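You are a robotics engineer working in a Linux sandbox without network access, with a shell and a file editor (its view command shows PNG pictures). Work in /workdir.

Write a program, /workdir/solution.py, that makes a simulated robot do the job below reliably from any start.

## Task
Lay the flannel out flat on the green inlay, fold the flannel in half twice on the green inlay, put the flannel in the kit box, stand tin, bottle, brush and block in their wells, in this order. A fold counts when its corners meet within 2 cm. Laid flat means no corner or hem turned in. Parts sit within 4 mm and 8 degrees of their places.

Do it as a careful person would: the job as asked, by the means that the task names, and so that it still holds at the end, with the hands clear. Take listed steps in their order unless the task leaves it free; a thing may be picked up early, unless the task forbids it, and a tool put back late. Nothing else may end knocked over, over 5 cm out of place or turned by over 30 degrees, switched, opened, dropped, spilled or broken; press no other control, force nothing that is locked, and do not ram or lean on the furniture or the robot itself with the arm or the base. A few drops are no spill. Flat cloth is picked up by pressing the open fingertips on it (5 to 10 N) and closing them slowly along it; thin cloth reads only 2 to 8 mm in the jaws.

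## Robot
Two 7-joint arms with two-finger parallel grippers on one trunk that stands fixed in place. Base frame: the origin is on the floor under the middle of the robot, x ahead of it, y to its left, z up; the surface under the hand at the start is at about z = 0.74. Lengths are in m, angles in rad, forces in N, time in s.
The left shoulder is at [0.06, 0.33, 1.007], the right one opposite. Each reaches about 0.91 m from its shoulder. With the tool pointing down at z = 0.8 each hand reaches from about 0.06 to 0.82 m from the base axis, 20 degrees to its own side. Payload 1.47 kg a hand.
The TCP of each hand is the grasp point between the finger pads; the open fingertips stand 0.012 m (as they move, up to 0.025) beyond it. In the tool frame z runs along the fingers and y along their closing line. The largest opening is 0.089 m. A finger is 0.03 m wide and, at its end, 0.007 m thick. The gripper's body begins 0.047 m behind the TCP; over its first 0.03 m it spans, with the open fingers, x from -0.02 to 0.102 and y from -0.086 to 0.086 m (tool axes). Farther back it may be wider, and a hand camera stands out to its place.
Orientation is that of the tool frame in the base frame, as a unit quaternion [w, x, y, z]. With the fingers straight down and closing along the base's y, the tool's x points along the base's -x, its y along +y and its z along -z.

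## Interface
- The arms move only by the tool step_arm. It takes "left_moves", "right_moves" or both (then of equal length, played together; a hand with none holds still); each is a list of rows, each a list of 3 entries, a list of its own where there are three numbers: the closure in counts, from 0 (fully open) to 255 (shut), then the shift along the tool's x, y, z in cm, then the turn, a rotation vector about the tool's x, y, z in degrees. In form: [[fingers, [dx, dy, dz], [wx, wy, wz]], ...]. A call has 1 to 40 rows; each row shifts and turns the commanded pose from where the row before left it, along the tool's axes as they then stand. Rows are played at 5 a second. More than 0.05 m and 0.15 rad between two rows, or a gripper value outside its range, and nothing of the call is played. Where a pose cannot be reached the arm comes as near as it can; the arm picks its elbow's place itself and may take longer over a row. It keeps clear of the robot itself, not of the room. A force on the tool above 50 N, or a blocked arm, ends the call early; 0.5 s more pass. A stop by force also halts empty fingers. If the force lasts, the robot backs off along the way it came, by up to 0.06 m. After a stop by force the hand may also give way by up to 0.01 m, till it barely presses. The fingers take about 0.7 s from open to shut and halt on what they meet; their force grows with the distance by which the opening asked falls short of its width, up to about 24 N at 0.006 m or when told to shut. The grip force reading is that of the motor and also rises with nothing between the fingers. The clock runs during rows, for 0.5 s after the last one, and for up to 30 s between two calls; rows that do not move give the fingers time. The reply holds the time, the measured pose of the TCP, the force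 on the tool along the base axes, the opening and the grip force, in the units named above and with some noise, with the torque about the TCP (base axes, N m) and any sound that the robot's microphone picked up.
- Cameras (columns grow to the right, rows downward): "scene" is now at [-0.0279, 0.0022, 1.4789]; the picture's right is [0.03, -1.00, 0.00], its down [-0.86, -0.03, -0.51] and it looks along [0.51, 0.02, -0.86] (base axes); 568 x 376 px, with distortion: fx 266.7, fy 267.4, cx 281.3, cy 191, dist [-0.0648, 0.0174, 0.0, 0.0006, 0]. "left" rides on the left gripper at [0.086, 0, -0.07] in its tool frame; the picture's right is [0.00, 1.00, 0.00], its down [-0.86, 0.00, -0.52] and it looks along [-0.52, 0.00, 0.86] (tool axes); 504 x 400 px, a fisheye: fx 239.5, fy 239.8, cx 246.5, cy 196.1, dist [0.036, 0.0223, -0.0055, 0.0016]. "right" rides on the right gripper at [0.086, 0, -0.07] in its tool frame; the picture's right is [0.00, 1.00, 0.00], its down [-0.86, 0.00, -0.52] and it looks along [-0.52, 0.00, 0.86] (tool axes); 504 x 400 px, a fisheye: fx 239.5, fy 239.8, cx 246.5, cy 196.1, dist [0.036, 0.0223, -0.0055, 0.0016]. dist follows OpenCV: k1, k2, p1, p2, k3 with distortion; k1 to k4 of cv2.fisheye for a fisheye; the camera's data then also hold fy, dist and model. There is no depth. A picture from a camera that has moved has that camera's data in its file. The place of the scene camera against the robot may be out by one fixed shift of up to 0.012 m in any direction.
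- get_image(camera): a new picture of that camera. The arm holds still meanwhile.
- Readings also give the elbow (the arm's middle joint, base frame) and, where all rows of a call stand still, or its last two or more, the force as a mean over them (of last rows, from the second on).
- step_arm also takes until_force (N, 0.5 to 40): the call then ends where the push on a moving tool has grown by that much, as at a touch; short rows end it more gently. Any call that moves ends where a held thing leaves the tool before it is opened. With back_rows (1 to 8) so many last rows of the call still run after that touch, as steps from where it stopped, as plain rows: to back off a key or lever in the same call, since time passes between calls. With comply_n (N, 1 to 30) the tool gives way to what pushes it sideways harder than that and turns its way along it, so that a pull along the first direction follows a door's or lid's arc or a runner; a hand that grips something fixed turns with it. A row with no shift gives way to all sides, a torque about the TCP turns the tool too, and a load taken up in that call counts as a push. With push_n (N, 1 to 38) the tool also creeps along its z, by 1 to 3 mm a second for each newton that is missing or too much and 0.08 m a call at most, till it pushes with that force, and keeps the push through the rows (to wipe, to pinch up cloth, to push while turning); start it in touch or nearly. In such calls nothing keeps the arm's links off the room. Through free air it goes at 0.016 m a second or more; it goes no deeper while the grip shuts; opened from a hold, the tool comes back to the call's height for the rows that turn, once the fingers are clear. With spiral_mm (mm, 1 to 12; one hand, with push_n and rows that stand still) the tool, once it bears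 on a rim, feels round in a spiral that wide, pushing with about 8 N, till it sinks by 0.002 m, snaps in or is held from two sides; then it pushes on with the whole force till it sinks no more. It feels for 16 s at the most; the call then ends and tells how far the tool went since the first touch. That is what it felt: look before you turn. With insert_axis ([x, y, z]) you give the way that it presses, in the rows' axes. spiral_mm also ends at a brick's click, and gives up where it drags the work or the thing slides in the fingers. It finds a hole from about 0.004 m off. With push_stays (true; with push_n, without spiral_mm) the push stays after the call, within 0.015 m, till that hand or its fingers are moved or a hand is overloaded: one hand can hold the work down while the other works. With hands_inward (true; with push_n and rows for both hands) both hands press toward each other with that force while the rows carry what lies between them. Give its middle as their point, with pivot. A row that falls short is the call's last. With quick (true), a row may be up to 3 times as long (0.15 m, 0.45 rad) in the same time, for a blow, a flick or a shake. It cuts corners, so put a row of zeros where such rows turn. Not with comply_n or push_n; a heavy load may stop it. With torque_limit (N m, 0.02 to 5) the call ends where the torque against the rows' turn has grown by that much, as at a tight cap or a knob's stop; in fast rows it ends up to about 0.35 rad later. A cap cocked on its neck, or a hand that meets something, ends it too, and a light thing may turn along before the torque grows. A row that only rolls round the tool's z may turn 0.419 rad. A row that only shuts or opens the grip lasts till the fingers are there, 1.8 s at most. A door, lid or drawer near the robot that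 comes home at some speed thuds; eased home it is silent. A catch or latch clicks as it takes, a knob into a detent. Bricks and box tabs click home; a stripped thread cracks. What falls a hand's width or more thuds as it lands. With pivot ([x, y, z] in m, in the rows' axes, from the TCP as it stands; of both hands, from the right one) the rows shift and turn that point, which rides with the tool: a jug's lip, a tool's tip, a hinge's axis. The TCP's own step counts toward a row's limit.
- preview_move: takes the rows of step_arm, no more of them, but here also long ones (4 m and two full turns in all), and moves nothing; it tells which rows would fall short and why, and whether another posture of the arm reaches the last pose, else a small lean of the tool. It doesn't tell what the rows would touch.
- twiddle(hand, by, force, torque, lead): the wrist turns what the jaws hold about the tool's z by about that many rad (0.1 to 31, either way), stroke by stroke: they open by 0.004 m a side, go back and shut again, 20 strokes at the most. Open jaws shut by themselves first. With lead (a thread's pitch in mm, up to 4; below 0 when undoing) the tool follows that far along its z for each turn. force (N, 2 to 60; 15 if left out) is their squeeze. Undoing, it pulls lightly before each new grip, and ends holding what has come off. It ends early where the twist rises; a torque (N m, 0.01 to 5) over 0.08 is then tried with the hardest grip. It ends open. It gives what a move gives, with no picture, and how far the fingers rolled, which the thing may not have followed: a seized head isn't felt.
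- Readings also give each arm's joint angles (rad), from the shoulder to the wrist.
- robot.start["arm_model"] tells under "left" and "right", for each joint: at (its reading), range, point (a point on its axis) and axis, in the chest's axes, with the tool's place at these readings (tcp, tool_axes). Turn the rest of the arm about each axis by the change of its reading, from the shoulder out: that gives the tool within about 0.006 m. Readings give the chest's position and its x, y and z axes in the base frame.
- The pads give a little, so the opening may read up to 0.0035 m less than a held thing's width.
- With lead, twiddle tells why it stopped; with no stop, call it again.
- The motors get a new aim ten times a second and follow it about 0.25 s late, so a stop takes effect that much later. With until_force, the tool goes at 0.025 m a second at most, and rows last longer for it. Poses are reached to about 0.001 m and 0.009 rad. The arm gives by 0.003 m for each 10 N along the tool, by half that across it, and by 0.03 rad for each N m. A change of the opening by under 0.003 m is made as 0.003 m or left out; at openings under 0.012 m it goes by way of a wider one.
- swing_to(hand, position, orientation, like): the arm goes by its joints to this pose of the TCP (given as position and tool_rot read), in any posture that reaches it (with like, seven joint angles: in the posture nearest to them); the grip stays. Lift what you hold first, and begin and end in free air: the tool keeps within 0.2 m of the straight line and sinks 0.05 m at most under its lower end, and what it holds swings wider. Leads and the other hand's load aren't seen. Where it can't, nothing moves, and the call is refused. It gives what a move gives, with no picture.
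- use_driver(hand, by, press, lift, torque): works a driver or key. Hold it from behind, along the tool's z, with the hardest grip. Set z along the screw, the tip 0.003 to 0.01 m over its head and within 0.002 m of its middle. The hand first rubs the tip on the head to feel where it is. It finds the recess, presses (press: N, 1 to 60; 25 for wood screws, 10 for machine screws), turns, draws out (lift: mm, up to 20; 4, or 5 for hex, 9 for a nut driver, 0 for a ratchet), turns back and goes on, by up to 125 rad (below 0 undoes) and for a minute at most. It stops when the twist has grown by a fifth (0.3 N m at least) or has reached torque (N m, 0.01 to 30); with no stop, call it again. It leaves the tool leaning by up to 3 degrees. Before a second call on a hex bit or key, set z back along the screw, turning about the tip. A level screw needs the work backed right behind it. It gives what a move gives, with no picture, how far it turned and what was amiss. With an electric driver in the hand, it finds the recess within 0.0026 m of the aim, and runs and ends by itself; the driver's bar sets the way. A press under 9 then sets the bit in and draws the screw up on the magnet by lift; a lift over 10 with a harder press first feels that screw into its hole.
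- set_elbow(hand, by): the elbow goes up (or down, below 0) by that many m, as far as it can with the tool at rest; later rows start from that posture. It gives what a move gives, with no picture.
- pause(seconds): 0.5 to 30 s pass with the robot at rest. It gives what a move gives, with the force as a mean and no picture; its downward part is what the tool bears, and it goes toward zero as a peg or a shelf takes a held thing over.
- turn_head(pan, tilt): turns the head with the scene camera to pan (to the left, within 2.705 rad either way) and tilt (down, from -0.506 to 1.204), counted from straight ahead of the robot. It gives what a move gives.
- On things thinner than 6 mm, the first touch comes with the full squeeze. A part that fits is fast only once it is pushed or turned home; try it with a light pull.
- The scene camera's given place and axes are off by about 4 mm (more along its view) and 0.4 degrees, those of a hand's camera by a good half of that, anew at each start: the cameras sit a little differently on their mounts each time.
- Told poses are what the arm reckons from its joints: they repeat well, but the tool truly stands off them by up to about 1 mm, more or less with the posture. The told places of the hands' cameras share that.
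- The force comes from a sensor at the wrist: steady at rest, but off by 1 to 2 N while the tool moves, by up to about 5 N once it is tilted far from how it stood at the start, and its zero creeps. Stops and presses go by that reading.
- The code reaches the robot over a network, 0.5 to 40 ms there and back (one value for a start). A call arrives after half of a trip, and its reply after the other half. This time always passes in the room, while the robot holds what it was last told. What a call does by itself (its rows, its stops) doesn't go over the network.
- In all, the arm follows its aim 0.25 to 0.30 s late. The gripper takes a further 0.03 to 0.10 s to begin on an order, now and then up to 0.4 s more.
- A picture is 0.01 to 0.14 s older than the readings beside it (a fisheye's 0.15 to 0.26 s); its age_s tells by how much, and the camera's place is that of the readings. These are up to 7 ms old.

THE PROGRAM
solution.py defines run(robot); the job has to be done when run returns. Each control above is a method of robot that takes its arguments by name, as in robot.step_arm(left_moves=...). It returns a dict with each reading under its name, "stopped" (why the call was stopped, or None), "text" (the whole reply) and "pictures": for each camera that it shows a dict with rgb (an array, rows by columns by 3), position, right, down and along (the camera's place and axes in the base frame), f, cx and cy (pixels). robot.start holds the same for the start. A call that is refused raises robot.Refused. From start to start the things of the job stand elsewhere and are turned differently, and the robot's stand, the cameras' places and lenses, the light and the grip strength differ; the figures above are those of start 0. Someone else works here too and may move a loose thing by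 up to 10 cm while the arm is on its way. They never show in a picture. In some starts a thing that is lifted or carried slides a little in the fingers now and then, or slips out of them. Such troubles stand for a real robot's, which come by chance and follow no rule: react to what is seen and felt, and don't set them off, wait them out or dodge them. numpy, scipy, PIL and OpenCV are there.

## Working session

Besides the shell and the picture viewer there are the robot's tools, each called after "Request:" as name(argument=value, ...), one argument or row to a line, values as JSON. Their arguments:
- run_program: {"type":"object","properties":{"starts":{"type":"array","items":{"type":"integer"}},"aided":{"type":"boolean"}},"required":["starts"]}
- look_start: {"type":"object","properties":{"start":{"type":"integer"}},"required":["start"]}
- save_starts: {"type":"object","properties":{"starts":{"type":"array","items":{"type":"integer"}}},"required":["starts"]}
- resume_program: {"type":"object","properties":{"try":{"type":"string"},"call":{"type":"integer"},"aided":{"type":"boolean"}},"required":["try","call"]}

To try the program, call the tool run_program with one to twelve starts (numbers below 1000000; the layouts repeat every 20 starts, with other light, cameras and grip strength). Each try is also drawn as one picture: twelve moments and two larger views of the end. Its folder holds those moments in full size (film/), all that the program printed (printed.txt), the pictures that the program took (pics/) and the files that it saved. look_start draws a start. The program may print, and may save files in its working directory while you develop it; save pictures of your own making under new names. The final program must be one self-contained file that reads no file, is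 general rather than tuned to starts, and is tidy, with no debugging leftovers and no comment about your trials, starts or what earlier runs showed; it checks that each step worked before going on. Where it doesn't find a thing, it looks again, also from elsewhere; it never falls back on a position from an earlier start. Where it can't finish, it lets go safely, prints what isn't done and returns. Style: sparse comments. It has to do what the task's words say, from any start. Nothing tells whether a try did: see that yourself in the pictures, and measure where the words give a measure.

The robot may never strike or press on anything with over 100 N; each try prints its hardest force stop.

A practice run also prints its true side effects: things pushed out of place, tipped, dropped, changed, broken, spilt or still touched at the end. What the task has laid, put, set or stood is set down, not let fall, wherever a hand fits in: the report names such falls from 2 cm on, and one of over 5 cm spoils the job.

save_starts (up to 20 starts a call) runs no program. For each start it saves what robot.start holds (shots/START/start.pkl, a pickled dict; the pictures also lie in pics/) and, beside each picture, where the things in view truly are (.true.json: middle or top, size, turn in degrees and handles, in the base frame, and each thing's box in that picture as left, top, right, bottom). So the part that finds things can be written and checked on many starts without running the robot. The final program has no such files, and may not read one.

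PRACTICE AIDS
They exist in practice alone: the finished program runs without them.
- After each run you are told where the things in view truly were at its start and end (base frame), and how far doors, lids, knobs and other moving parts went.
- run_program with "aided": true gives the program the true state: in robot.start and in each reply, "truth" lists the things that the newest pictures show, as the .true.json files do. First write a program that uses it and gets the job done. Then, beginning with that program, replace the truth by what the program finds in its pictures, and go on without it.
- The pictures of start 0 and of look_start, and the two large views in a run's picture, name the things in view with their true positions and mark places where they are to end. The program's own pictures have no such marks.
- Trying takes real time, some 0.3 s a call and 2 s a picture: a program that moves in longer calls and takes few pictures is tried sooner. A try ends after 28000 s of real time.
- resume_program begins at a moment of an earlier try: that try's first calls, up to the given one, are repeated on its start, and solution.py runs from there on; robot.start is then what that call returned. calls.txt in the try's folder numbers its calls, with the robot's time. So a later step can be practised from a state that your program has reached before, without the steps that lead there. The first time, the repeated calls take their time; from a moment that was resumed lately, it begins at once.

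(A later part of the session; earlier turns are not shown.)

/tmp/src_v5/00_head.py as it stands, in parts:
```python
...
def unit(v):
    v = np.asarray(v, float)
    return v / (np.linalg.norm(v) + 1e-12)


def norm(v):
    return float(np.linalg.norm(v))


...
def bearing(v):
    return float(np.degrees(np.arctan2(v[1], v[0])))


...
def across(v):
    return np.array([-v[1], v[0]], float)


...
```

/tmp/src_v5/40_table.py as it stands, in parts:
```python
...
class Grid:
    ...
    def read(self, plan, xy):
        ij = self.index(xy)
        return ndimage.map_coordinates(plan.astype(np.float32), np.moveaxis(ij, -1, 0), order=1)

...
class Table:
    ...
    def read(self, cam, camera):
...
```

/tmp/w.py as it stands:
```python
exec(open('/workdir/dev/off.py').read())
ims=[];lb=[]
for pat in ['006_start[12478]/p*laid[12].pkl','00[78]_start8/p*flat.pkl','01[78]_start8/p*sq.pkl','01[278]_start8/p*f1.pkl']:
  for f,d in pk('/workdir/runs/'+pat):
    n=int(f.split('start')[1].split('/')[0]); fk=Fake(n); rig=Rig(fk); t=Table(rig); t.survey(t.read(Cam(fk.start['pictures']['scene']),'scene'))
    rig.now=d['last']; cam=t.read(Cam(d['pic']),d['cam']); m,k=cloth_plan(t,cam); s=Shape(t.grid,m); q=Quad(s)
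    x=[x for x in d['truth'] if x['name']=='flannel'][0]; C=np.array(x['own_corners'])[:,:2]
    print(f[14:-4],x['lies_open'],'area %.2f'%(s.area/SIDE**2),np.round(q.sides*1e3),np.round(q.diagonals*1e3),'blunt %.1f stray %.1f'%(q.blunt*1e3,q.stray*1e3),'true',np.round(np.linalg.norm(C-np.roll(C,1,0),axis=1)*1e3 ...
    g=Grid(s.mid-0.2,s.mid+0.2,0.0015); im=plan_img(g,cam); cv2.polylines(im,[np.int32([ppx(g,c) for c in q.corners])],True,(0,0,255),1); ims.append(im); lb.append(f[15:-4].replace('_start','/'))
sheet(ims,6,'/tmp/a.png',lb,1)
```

```bash
cd /workdir && cat dev/s.py dev/pv.py dev/w.py; ls runs/053_start63 runs/053_start63/film runs/053_start63/pics | head -150; grep -nE "^# 1(3[5-9]|4[0-9]|5[0-5]) " runs/053_start63/log.txt | cut -c1-260
```

```text
exec(open('/workdir/dev/off.py').read())
# ortho views centred on the cloth: s.py run half cell cols start:call,call ...
r=sys.argv[1]; half=float(sys.argv[2]); cell=float(sys.argv[3]); cols=int(sys.argv[4]); ims=[];lb=[]
for a in sys.argv[5:]:
    n,cs=a.split(':')
    for c in cs.split(','):
        d=pickle.load(open(glob.glob('runs/%s_start%s/p%03d_*.pkl'%(r,n,int(c)))[0],'rb')); x=[x for x in d['truth'] if x['name']=='flannel'][0]
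        g=np.array(x['centre'][:2]); grid=Grid(g-half,g+half,cell); i=plan_img(grid,Cam(d['pic']),x['centre'][2])
        i=np.clip((i.astype(float)-50)*1.4,0,255).astype(np.uint8)
        for k,p in enumerate(x['own_corners']): cv2.circle(i,ppx(grid,p),3,(0,0,255),1); cv2.putText(i,str(k),np.add(ppx(grid,p),4),0,0.45,(255,0,0))
        ims.append(i); lb.append('%s/%s'%(n,c))
sheet(ims,cols,'/tmp/a.png',lb,1)
exec(open('/workdir/dev/off.py').read())
# raw pictures of a run: pv.py glob cols scale tags...
ims=[];lb=[]
for d0 in sum([sorted(glob.glob('runs/'+g)) for g in sys.argv[1].split(',')],[]):
  for f in sorted(glob.glob(d0+'/p0*.pkl')+glob.glob(d0+'/p[1-9]*.pkl')):
    tag=f.split('_')[-1][:-4]
    if tag not in sys.argv[4:]: continue
    d=pickle.load(open(f,'rb')); i=d['pic']['rgb'][...,::-1].copy(); cam=Cam(d['pic'])
    x=[x for x in d['truth'] or [] if x['name']=='flannel']
    if x and (d['cam']=='scene' or tag=='over'):
        c=cam.project(np.array(x[0]['centre'],float)); h=70 if d['cam']=='scene' else 120
        M=np.float32([[200/h,0,200-c[0]*200/h],[0,200/h,200-c[1]*200/h]]); i=cv2.warpAffine(i,M,(504,400),flags=cv2.INTER_CUBIC)
    else: M=np.float32([[1,0,0],[0,1,0]])
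    if x:
        for k,p in enumerate(x[0]['own_corners']):
            q=(M@np.r_[cam.project(np.array(p,float)),1]).astype(int).tolist(); cv2.circle(i,q,3,(0,0,255),1); cv2.putText(i,str(k),(q[0]+4,q[1]+4),0,0.45,(255,0,0))
    ims.append(cv2.resize(i,None,fx=float(sys.argv[3]),fy=float(sys.argv[3]),interpolation=cv2.INTER_AREA)); lb.append(d0[5:8]+'/'+d0.split('start')[-1]+' '+f.split('/')[-1][1:-4])
sheet(ims,int(sys.argv[2]),'/tmp/a.png',lb,1)
exec(open('/workdir/dev/off.py').read())
# last overview of each round, one row per start
r=sys.argv[1]; cols=int(sys.argv[2]); starts=sys.argv[3].split(','); scale=float(sys.argv[4]) if len(sys.argv)>4 else 0.6; first=int(sys.argv[5]) if len(sys.argv)>5 else 1
ims=[];lb=[]
for n in starts:
    run='runs/%s_start%s'%(r,n); g=np.array(truth(int(n)%20)['green inlay']['top'][:2]); grid=Grid(g-[0.26,0.25],g+[0.23,0.25],0.0013); row=[]
    calls=[int(l.split()[1]) for l in open(run+'/log.txt') if l.startswith('VIEW')]
    for c in calls[first:first+cols]:
        fs=glob.glob(run+'/p%03d_*.pkl'%c)
        if not fs: continue
        d=pickle.load(open(fs[0],'rb')); i=plan_img(grid,Cam(d['pic']))
        for x in d['truth'] or []:
            if x['name']=='flannel':
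                for k,p in enumerate(x['own_corners']): cv2.circle(i,ppx(grid,p),4,(0,0,255),1); cv2.putText(i,str(k),np.add(ppx(grid,p),4),0,0.5,(255,0,0))
        row.append((i,'%s/%d'%(n,c)))
    row+=[(np.zeros((9,9,3),np.uint8),'')]*(cols-len(row)); ims+=[x[0] for x in row]; lb+=[x[1] for x in row]
sheet(ims,cols if cols>5 else 2*cols,'/tmp/a.png',lb,scale)
runs/053_start63:
calls.txt
film
film.png
log.txt
p003_cal.pkl
p005_cal.pkl
p007_cal.pkl
p009_cal.pkl
p011_cal.pkl
p013_cal.pkl
p015_cal.pkl
p018_cal.pkl
p020_cal.pkl
p022_cal.pkl
p024_cal.pkl
p026_cal.pkl
p028_cal.pkl
p030_cal.pkl
p033_survey.pkl
p035_survey.pkl
p037_survey.pkl
p040_over.pkl
p042_close.pkl
p049_cone.pkl
p053_close.pkl
p060_cone.pkl
p062_close.pkl
p072_over.pkl
p075_close.pkl
p076_close.pkl
p087_over.pkl
p091_hover.pkl
p092_hover.pkl
p099_over.pkl
p103_hover.pkl
p104_hover.pkl
p112_over.pkl
p115_hover.pkl
p116_hover.pkl
p125_over.pkl
p127_hover.pkl
p128_hover.pkl
p138_over.pkl
p141_over.pkl
p143_hover.pkl
p144_hover.pkl
p148_bm.pkl
p154_over.pkl
p157_survey.pkl
p159_survey.pkl
p161_survey.pkl
p163_box.pkl
p165_box.pkl
p167_box.pkl
p169_insp.pkl
p171_insp.pkl
p175_insp.pkl
p178_pre.pkl
p189_box.pkl
p191_box.pkl
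p193_box.pkl
p195_insp.pkl
p197_insp.pkl
p201_insp.pkl
p204_pre.pkl
p214_box.pkl
p216_box.pkl
p218_box.pkl
p220_insp.pkl
p222_insp.pkl
p224_insp.pkl
p227_pre.pkl
p237_box.pkl
p239_box.pkl
p241_box.pkl
p243_insp.pkl
p245_insp.pkl
p247_insp.pkl
p250_pre.pkl
p261_box.pkl
p263_box.pkl
p265_box.pkl
p267_box.pkl
p269_box.pkl
p271_box.pkl
pics
printed.txt
solution.py
state.pkl

runs/053_start63/film:
00_0s.png
01_24s.png
02_47s.png
03_80s.png
04_112s.png
05_145s.png
06_174s.png
07_222s.png
08_281s.png
09_350s.png
10_436s.png
11_528s.png

runs/053_start63/pics:
000_left.json
000_left.png
000_right.json
000_right.png
000_scene.json
000_scene.png
004_left.json
004_left.png
006_left.json
006_left.png
008_left.json
008_left.png
011_left.json
011_left.png
013_left.json
013_left.png
016_left.json
016_left.png
018_left.json
018_left.png
022_right.json
022_right.png
024_right.json
024_right.png
026_right.json
026_right.png
029_right.json
029_right.png
031_right.json
031_right.png
034_right.json
034_right.png
036_right.json
036_right.png
040_right.json
040_right.png
042_right.json
042_right.png
045_right.json
045_right.png
049_left.json
049_left.png
051_left.json
051_left.png
171:# 135 step_arm  t=258.3 (16)   l [0.5505, 0.1548, 0.8743] F[0.2, -1.0, 0.9] w0.022/0.1 r [0.5499, 0.0434, 0.8729] F[0.1, 0.3, -0.2] w0.0228/0.1
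173:# 136 step_arm  t=261.1 (5)   r [0.4006, -0.241, 0.9906] F[0.1, 0.4, -0.4] w0.0404/0.1
174:# 137 step_arm  t=263.4 (5)   l [0.3916, 0.0998, 0.9155] F[0.0, 0.1, -0.5] w0.0408/0.0
175:# 138 get_image left t=None (1)  
182:# 139 step_arm  t=265.4 (3)   l [0.3983, 0.4585, 0.9917] F[-0.1, -0.2, -0.3] w0.0408/0.1
183:# 140 step_arm  t=266.9 (3)   r [0.3406, -0.3066, 0.9526] F[0.1, 0.3, 0.2] w0.0888/0.1
184:# 141 get_image right t=None (2)  
185:# 142 step_arm  t=270.7 (6)   l [0.5368, 0.1599, 0.8636] F[0.1, -0.2, 0.5] w0.0376/0.1 r [0.5376, 0.038, 0.8612] F[0.0, 0.4, -0.3] w0.036/0.1
186:# 143 get_image left t=None (1)  
187:# 144 get_image right t=None (1)  
188:# 145 step_arm  t=272.3 (5)   l [0.5362, 0.1598, 0.7741] F[0.3, -0.4, 0.9] w0.0376/0.1 r [0.5391, 0.0381, 0.7742] F[0.2, 0.5, -0.1] w0.036/0.2
189:# 146 step_arm  t=274.6 (24)   l [0.5214, 0.156, 0.7688] F[1.0, -0.8, 7.3] w0.0096/27.7 r [0.5236, 0.0412, 0.7681] F[0.0, -0.3, 6.8] w0.0036/6.8
190:# 147 step_arm  t=280.6 (65)   l [0.2701, -0.2292, 1.0242] F[0.0, -0.4, 0.3] w0.0092/26.8 r [0.2232, -0.3297, 1.0257] F[0.0, 0.4, -0.3] w0.0028/4.4
191:# 148 get_image right t=None (2)  
193:# 149 step_arm  t=296.1 (139)   l [0.4502, -0.3065, 0.7853] F[0.0, -0.5, 0.6] w0.0092/27.4 r [0.4026, -0.4061, 0.7828] F[-0.5, 0.7, 2.2] w0.0036/6.7
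194:# 150 step_arm  t=298.0 (14)   l [0.4503, -0.3051, 0.8856] F[0.5, -0.4, 1.2] w0.0224/0.1 r [0.4027, -0.4065, 0.8825] F[-0.1, 0.5, -0.4] w0.0216/0.1
197:# 151 step_arm  t=301.4 (5)   l [0.4003, 0.4582, 0.9901] F[0.1, -0.4, -0.1] w0.0412/0.0
198:# 152 swing_to  t=304.2 (5)   r [0.2918, -0.3338, 0.9565] F[-0.2, 0.5, 0.0] w0.0216/0.0
199:# 153 step_arm  t=305.1 (1)   r [0.292, -0.3338, 0.9563] F[0.0, 0.5, -0.1] w0.0408/0.0
200:# 154 get_image right t=None (1)  
206:# 155 step_arm  t=306.3 (2)   l [0.4003, 0.4594, 0.9901] F[0.1, -0.1, -0.1] w0.0412/0.1
```

```bash
cd /workdir && python dev/s.py 053 0.15 0.001 6 60:114,127,145 61:101,114,130 62:130,143,160 63:125,138,154 65:168,181,198 67:151,164,198 68:132,147,166 70:138,151,167
```

```text
(no output)
```

View /tmp/a.png

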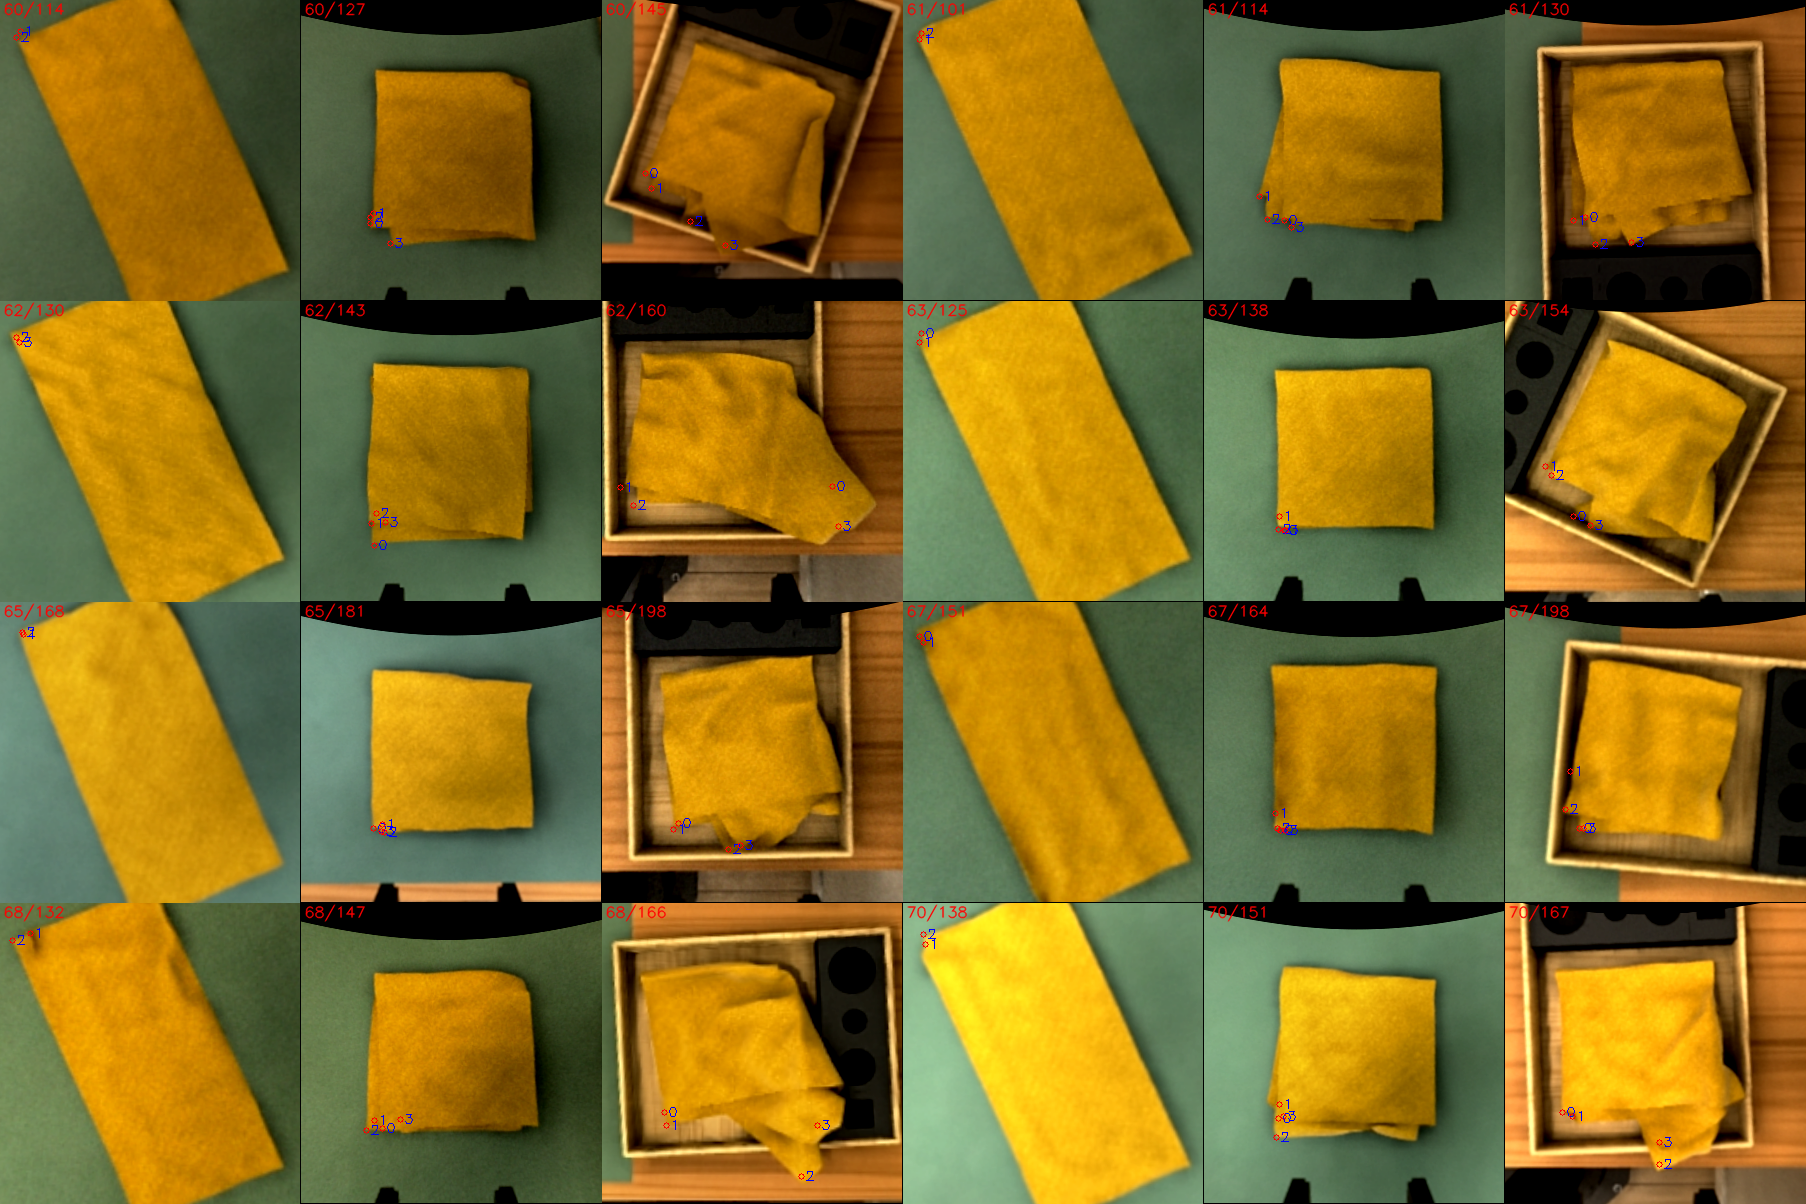

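```bash
cd /workdir && python - <<'EOF'
exec(open('/workdir/dev/off.py').read())
for n in (60,61,62,63,65,67,68,69,70):
    for f in sorted(glob.glob('runs/053_start%d/p*_bm.pkl'%n)):
        d=pickle.load(open(f,'rb')); x=[x for x in d['truth'] if x['name']=='flannel']
        L=d['last']; l,r=np.array(L['left_position']),np.array(L['right_position']); m=(l+r)/2; e=unit((l-r)[:2]); fw=-across(e)
        print(n,f[-11:],'w',L['left_gripper_width'],L['right_gripper_width'],'span %.3f'%norm(l-r),'ang %.0f'%bearing(e),'z %.3f'%m[2])
        if x: print('    fw,left,z',[[int(1e3*(np.array(c)-m)[:2]@fw),int(1e3*(np.array(c)-m)[:2]@e),int(1e3*(c[2]-m[2]))] for c in x[0]['own_corners']])
EOF
python dev/pv.py '053_start6[0-35789],053_start70' 4 0.8 bm; cat dev/y1.py | head -80; cat dev/param.py
```

```text
60 p139_bm.pkl w 0.0105 0.0027 span 0.115 ang 72 z 1.025
    fw,left,z [[-18, 77, -155], [14, 68, -173], [-5, 32, -201], [-6, -2, -206]]
61 p124_bm.pkl w 0.002 0.0028 span 0.116 ang 92 z 1.026
    fw,left,z [[-45, 52, -149], [9, 83, -158], [-24, 41, -196], [-17, 11, -184]]
61 p125_bm.pkl w 0.002 0.0028 span 0.116 ang 92 z 1.026
    fw,left,z [[-44, 53, -148], [6, 83, -158], [-26, 39, -197], [-20, 9, -183]]
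62 p155_bm.pkl w 0.0025 0.0019 span 0.113 ang 91 z 1.025
    fw,left,z [[-3, -111, -243], [-11, 75, -153], [5, 74, -169], [-16, -83, -229]]
63 p148_bm.pkl w 0.0092 0.0028 span 0.111 ang 65 z 1.025
    fw,left,z [[6, 8, -209], [15, 65, -170], [9, 61, -160], [-17, -2, -200]]
65 p193_bm.pkl w 0.0099 0.004 span 0.116 ang 92 z 1.025
    fw,left,z [[-29, 59, -157], [-10, 60, -174], [0, 14, -211], [-1, 4, -189]]
67 p192_bm.pkl w 0.0027 0.0024 span 0.115 ang 86 z 1.022
    fw,left,z [[-7, 70, -158], [32, 60, -121], [-31, 87, -142], [-15, 66, -157]]
67 p193_bm.pkl w 0.0027 0.0024 span 0.115 ang 86 z 1.022
    fw,left,z [[-6, 71, -157], [33, 60, -121], [-30, 87, -142], [-13, 68, -157]]
68 p157_bm.pkl w 0.0101 0.0021 span 0.112 ang 92 z 1.026
    fw,left,z [[-22, 65, -154], [6, 62, -171], [-48, -47, -235], [-21, -67, -196]]
69 p185_bm.pkl w 0.0021 0.0028 span 0.114 ang 103 z 1.024
    fw,left,z [[-23, 62, -151], [0, 8, -193], [6, 30, -195], [23, 30, -175]]
70 p161_bm.pkl w 0.0087 0.0044 span 0.115 ang 93 z 1.025
    fw,left,z [[-10, 75, -158], [-4, 58, -162], [-29, -9, -225], [-36, -16, -199]]
# fold 2 + box from a once-folded moment
P=dict(run='048_start47',W=0.075,F=10,inset=0.015,box=False,dz=-0.012,SW=0.036,far=0.144,shift=0.0,lay='flat',roll=0,grow=0.0,apart=15,stop=0.018,up=0.012,endroll=0,x=0.09)
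exec(open('/workdir/dev/param.py').read())
def cor(tag,rig=None):
    if rig: snap(rig,'left',tag)
    f=true('flannel')
    if not f: log(tag,None); return
    C=np.array(f['own_corners']); log('C',tag,'xy %.0f'%(1e3*max(norm((a-b)[:2]) for a in C for b in C)),np.round(1e3*(C-(0,0,.74))).astype(int).tolist()); return C
def run(robot):
    rig,t,sc=boot2(robot,P['run']); fl=Flannel(sc); hands=fl.hands; log(P)
    shape=fl.overview(fl.home+(0.01,0),0.42,0.005); C0=cor('once')
    quad = Quad(shape); A=P['apart']
    k = min(np.argsort(quad.sides)[2:], key=lambda side: -quad.middles[side] @ toward(115))
    e = across(unit(quad.middles[k - 1] - quad.middles[k - 3])); e *= np.sign(e @ toward(115))
    hem = quad.middles[k] + P['shift'] * across(e)
    ends=(hem-P['inset']*e,hem-P['far']*e); mid=fl.home+(P['x'],-0.05)
    poses={h: hands.pose(h, xy, 0.003, bearing(e) + flip, -SIDES[h] * A * e) for h, xy, flip in zip(HANDS, ends, (0,180))}
    if P['lay']=='flat': paths=[[(m,z+P['dz']*(z>0.05),a,P['roll']*(1-u)+r*u) for (m,z,a,_),u in zip(fold_path(mid,90,0),(0,0,0.3,0.7,1,1))] for r in (P['endroll'],P['endroll']-10,P['endroll']-20,0)]
    else: paths=fl.over_edge(mid,0.135,0.19)
    path=hands.choose(paths,[poses],A)[0]; log('path',[(np.round(m,2).tolist(),round(z,3),r) for m,z,a,r in path])
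    W=P['W']; hands.hover(poses,W); rig.move(hands.ways([hands.raised(poses,0.03,W),hands.raised(poses,fingertip(W)-TIP)]),0.03)
    hands.press(HANDS,[W,W,*np.linspace(W,P['stop'],7)],P['F']); snap(rig,'left','ridge'); snap(rig,'right','ridge')
    now=hands.poses(); rig.move(hands.ways([hands.raised(now,P['up'])]*2+[hands.raised(now,P['up'],0.0)]*3+[hands.raised(now,0.045)]*2)); log('widths',[rig.width(h) for h in HANDS],[rig.now[h+'_finger_force'] for h in HANDS])
    C1=cor('pinched',rig); log('along hem',np.round(1e3*(C1-C0)[:,:2]@across(e)))
    hold=Hold(hands.poses(),A); hold.span+=P['grow']
    hands.go(hands.hoist(hold,path),0.03,rest=2); cor('hang',rig)
    hands.go(hands.along(hold,path),0.028); hands.release(HANDS,(0.02,0))
    shape=fl.overview(mid-(0.055,0),0.26,0.008); cor('fold2'); fl.is_folded(shape,2)
    if P['box']:
        fl.into_box(shape); shape=fl.overview(sc.box.world(Box.BAY),0.3,0.016); cor('box'); fl.is_in_box(shape)
    print(*[l for l in open('log.txt') if not l.startswith(('#','   ','{','C once','VIEW 3'))],sep='')
P.update(W=0.07,roll=10,endroll=35,x=0.06)
```

View /tmp/a.png

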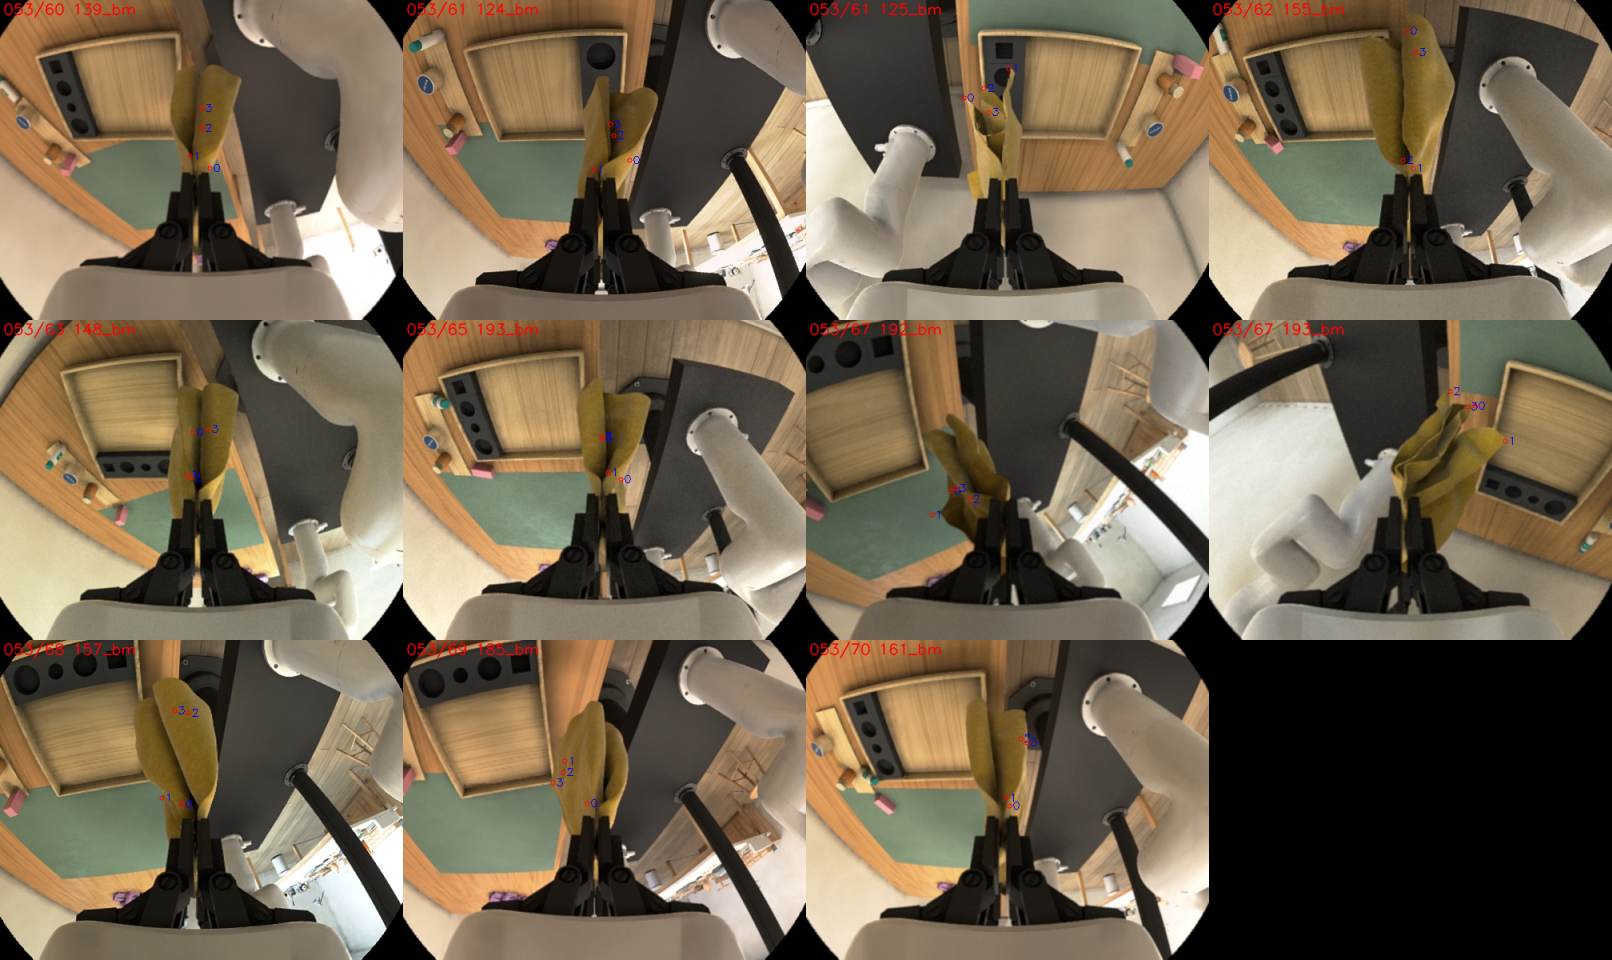

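```bash
cd /workdir && ls -d runs/049* runs/05[0-2]*; python dev/pv.py '049*,050*,051*,052*' 4 0.9 ridge pinched hang; for r in 049 050 051 052; do cat runs/${r}*/printed.txt | cut -c1-200; done
```

```text
runs/049_start47
runs/050_start47
runs/051_start47
runs/052_start47
{'run': '048_start47', 'W': 0.075, 'F': 10, 'inset': 0.015, 'box': True, 'dz': -0.012, 'SW': 0.036}
VIEW 3 area 0.52 sides [158, 320, 156, 314] diag [352, 355] blunt 5 stray 3 | open 0.51 d [6, 313, 4, 314, 318, 309] 
C once xy 318 [[293, 211, 6], [299, 210, 4], [582, 343, 1], [578, 343, 3]]
choose 0
PINCH 7 True [0.004, 0.0044]
C pinched xy 235 [[332, 233, 6], [336, 231, 4], [547, 328, 1], [538, 326, 4]]
along hem [-45.0, -42.0, 38.0, 43.0] z0 [0.746, 0.744, 0.741, 0.743]
C hang xy 30 [[286, 228, 40], [295, 223, 35], [305, 213, 33], [315, 220, 45]]
VIEW 15 area 0.28 sides [164, 169, 159, 161] diag [230, 232] blunt 11 stray 8 | open 0.27 d [5, 20, 18, 23, 26, 19] 
C fold2 xy 25 [[422, 231, 6], [422, 226, 4], [425, 206, 1], [439, 217, 1]]
FOLDED 2 True
INTO_BOX 24 
VIEW 27 area 0.27 sides [176, 156, 153, 159] diag [228, 227] blunt 12 stray 10 | open 0.26 d [3, 11, 3, 16, 13, 14] 
C box xy 15 [[345, -51, 13], [345, -53, 11], [342, -63, 8], [342, -66, 7]]
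FOLDED 2 False
INBOX False [0.088, 0.1]

path [([0.17, 0.15], 0.195, 10), ([0.17, 0.15], 0.085, 10), ([0.26, 0.15], 0.074, 7.0), ([0.34, 0.15], 0.034, 3.0), ([0.52, 0.15], 0.028, 0), ([0.55, 0.15], 0.006, 0)]
PINCH 7 True [0.0032, 0.0032]
C pinched xy 230 [[340, 237, 6], [346, 237, 4], [552, 327, 1], [545, 326, 4]]
along hem [-54.0, -54.0, 34.0, 37.0]
C hang xy 27 [[152, 233, 80], [158, 227, 80], [163, 212, 50], [177, 223, 65]]
C down xy 29 [[438, 234, 9], [442, 229, 6], [416, 216, 2], [433, 224, 2]]
VIEW 18 area 0.27 sides [152, 171, 166, 154] diag [232, 222] blunt 17 stray 14 | open 0.27 d [6, 30, 20, 13, 30, 11] 
C fold2 xy 30 [[439, 233, 10], [442, 229, 6], [415, 216, 2], [433, 224, 3]]
FOLDED 2 False

path [([0.31, 0.15], 0.163, 40), ([0.31, 0.15], 0.138, 40), ([0.41, 0.15], 0.103, 40), ([0.48, 0.15], 0.058, 28.0), ([0.53, 0.15], 0.033, 12.0), ([0.55, 0.15], 0.008, 0)]
PINCH 7 True [0.004, 0.0027]
C pinched xy 230 [[337, 241, 6], [341, 239, 4], [550, 328, 1], [544, 327, 3]]
along hem [-53.0, -50.0, 35.0, 38.0]
C hang xy 36 [[272, 234, 59], [283, 229, 54], [299, 212, 18], [306, 222, 36]]
C down xy 33 [[438, 235, 7], [437, 229, 6], [412, 215, 3], [441, 231, 1]]
VIEW 18 area 0.27 sides [179, 161, 156, 156] diag [225, 235] blunt 18 stray 15 | open 0.27 d [6, 29, 33, 10, 32, 8] 
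C fold2 xy 33 [[437, 235, 9], [437, 229, 8], [412, 215, 4], [441, 231, 1]]
FOLDED 2 False

path [([0.28, 0.15], 0.163, 10), ([0.28, 0.15], 0.138, 10), ([0.38, 0.15], 0.103, 14.5), ([0.45, 0.15], 0.058, 20.5), ([0.5, 0.15], 0.033, 25), ([0.52, 0.15], 0.008, 25)]
widths [0.0172, 0.0176] [0.0, 0.1]
C pinched xy 265 [[317, 225, 6], [323, 225, 4], [559, 334, 1], [555, 333, 4]]
along hem [-28.0, -28.0, 25.0, 25.0]
C hang xy 33 [[254, 236, 42], [262, 230, 40], [274, 226, 20], [287, 231, 34]]
VIEW 17 area 0.27 sides [158, 153, 165, 158] diag [223, 226] blunt 8 stray 5 | open 0.26 d [5, 16, 18, 10, 17, 7] 
C fold2 xy 18 [[394, 233, 12], [396, 229, 9], [381, 226, 3], [398, 233, 3]]
FOLDED 2 True
```

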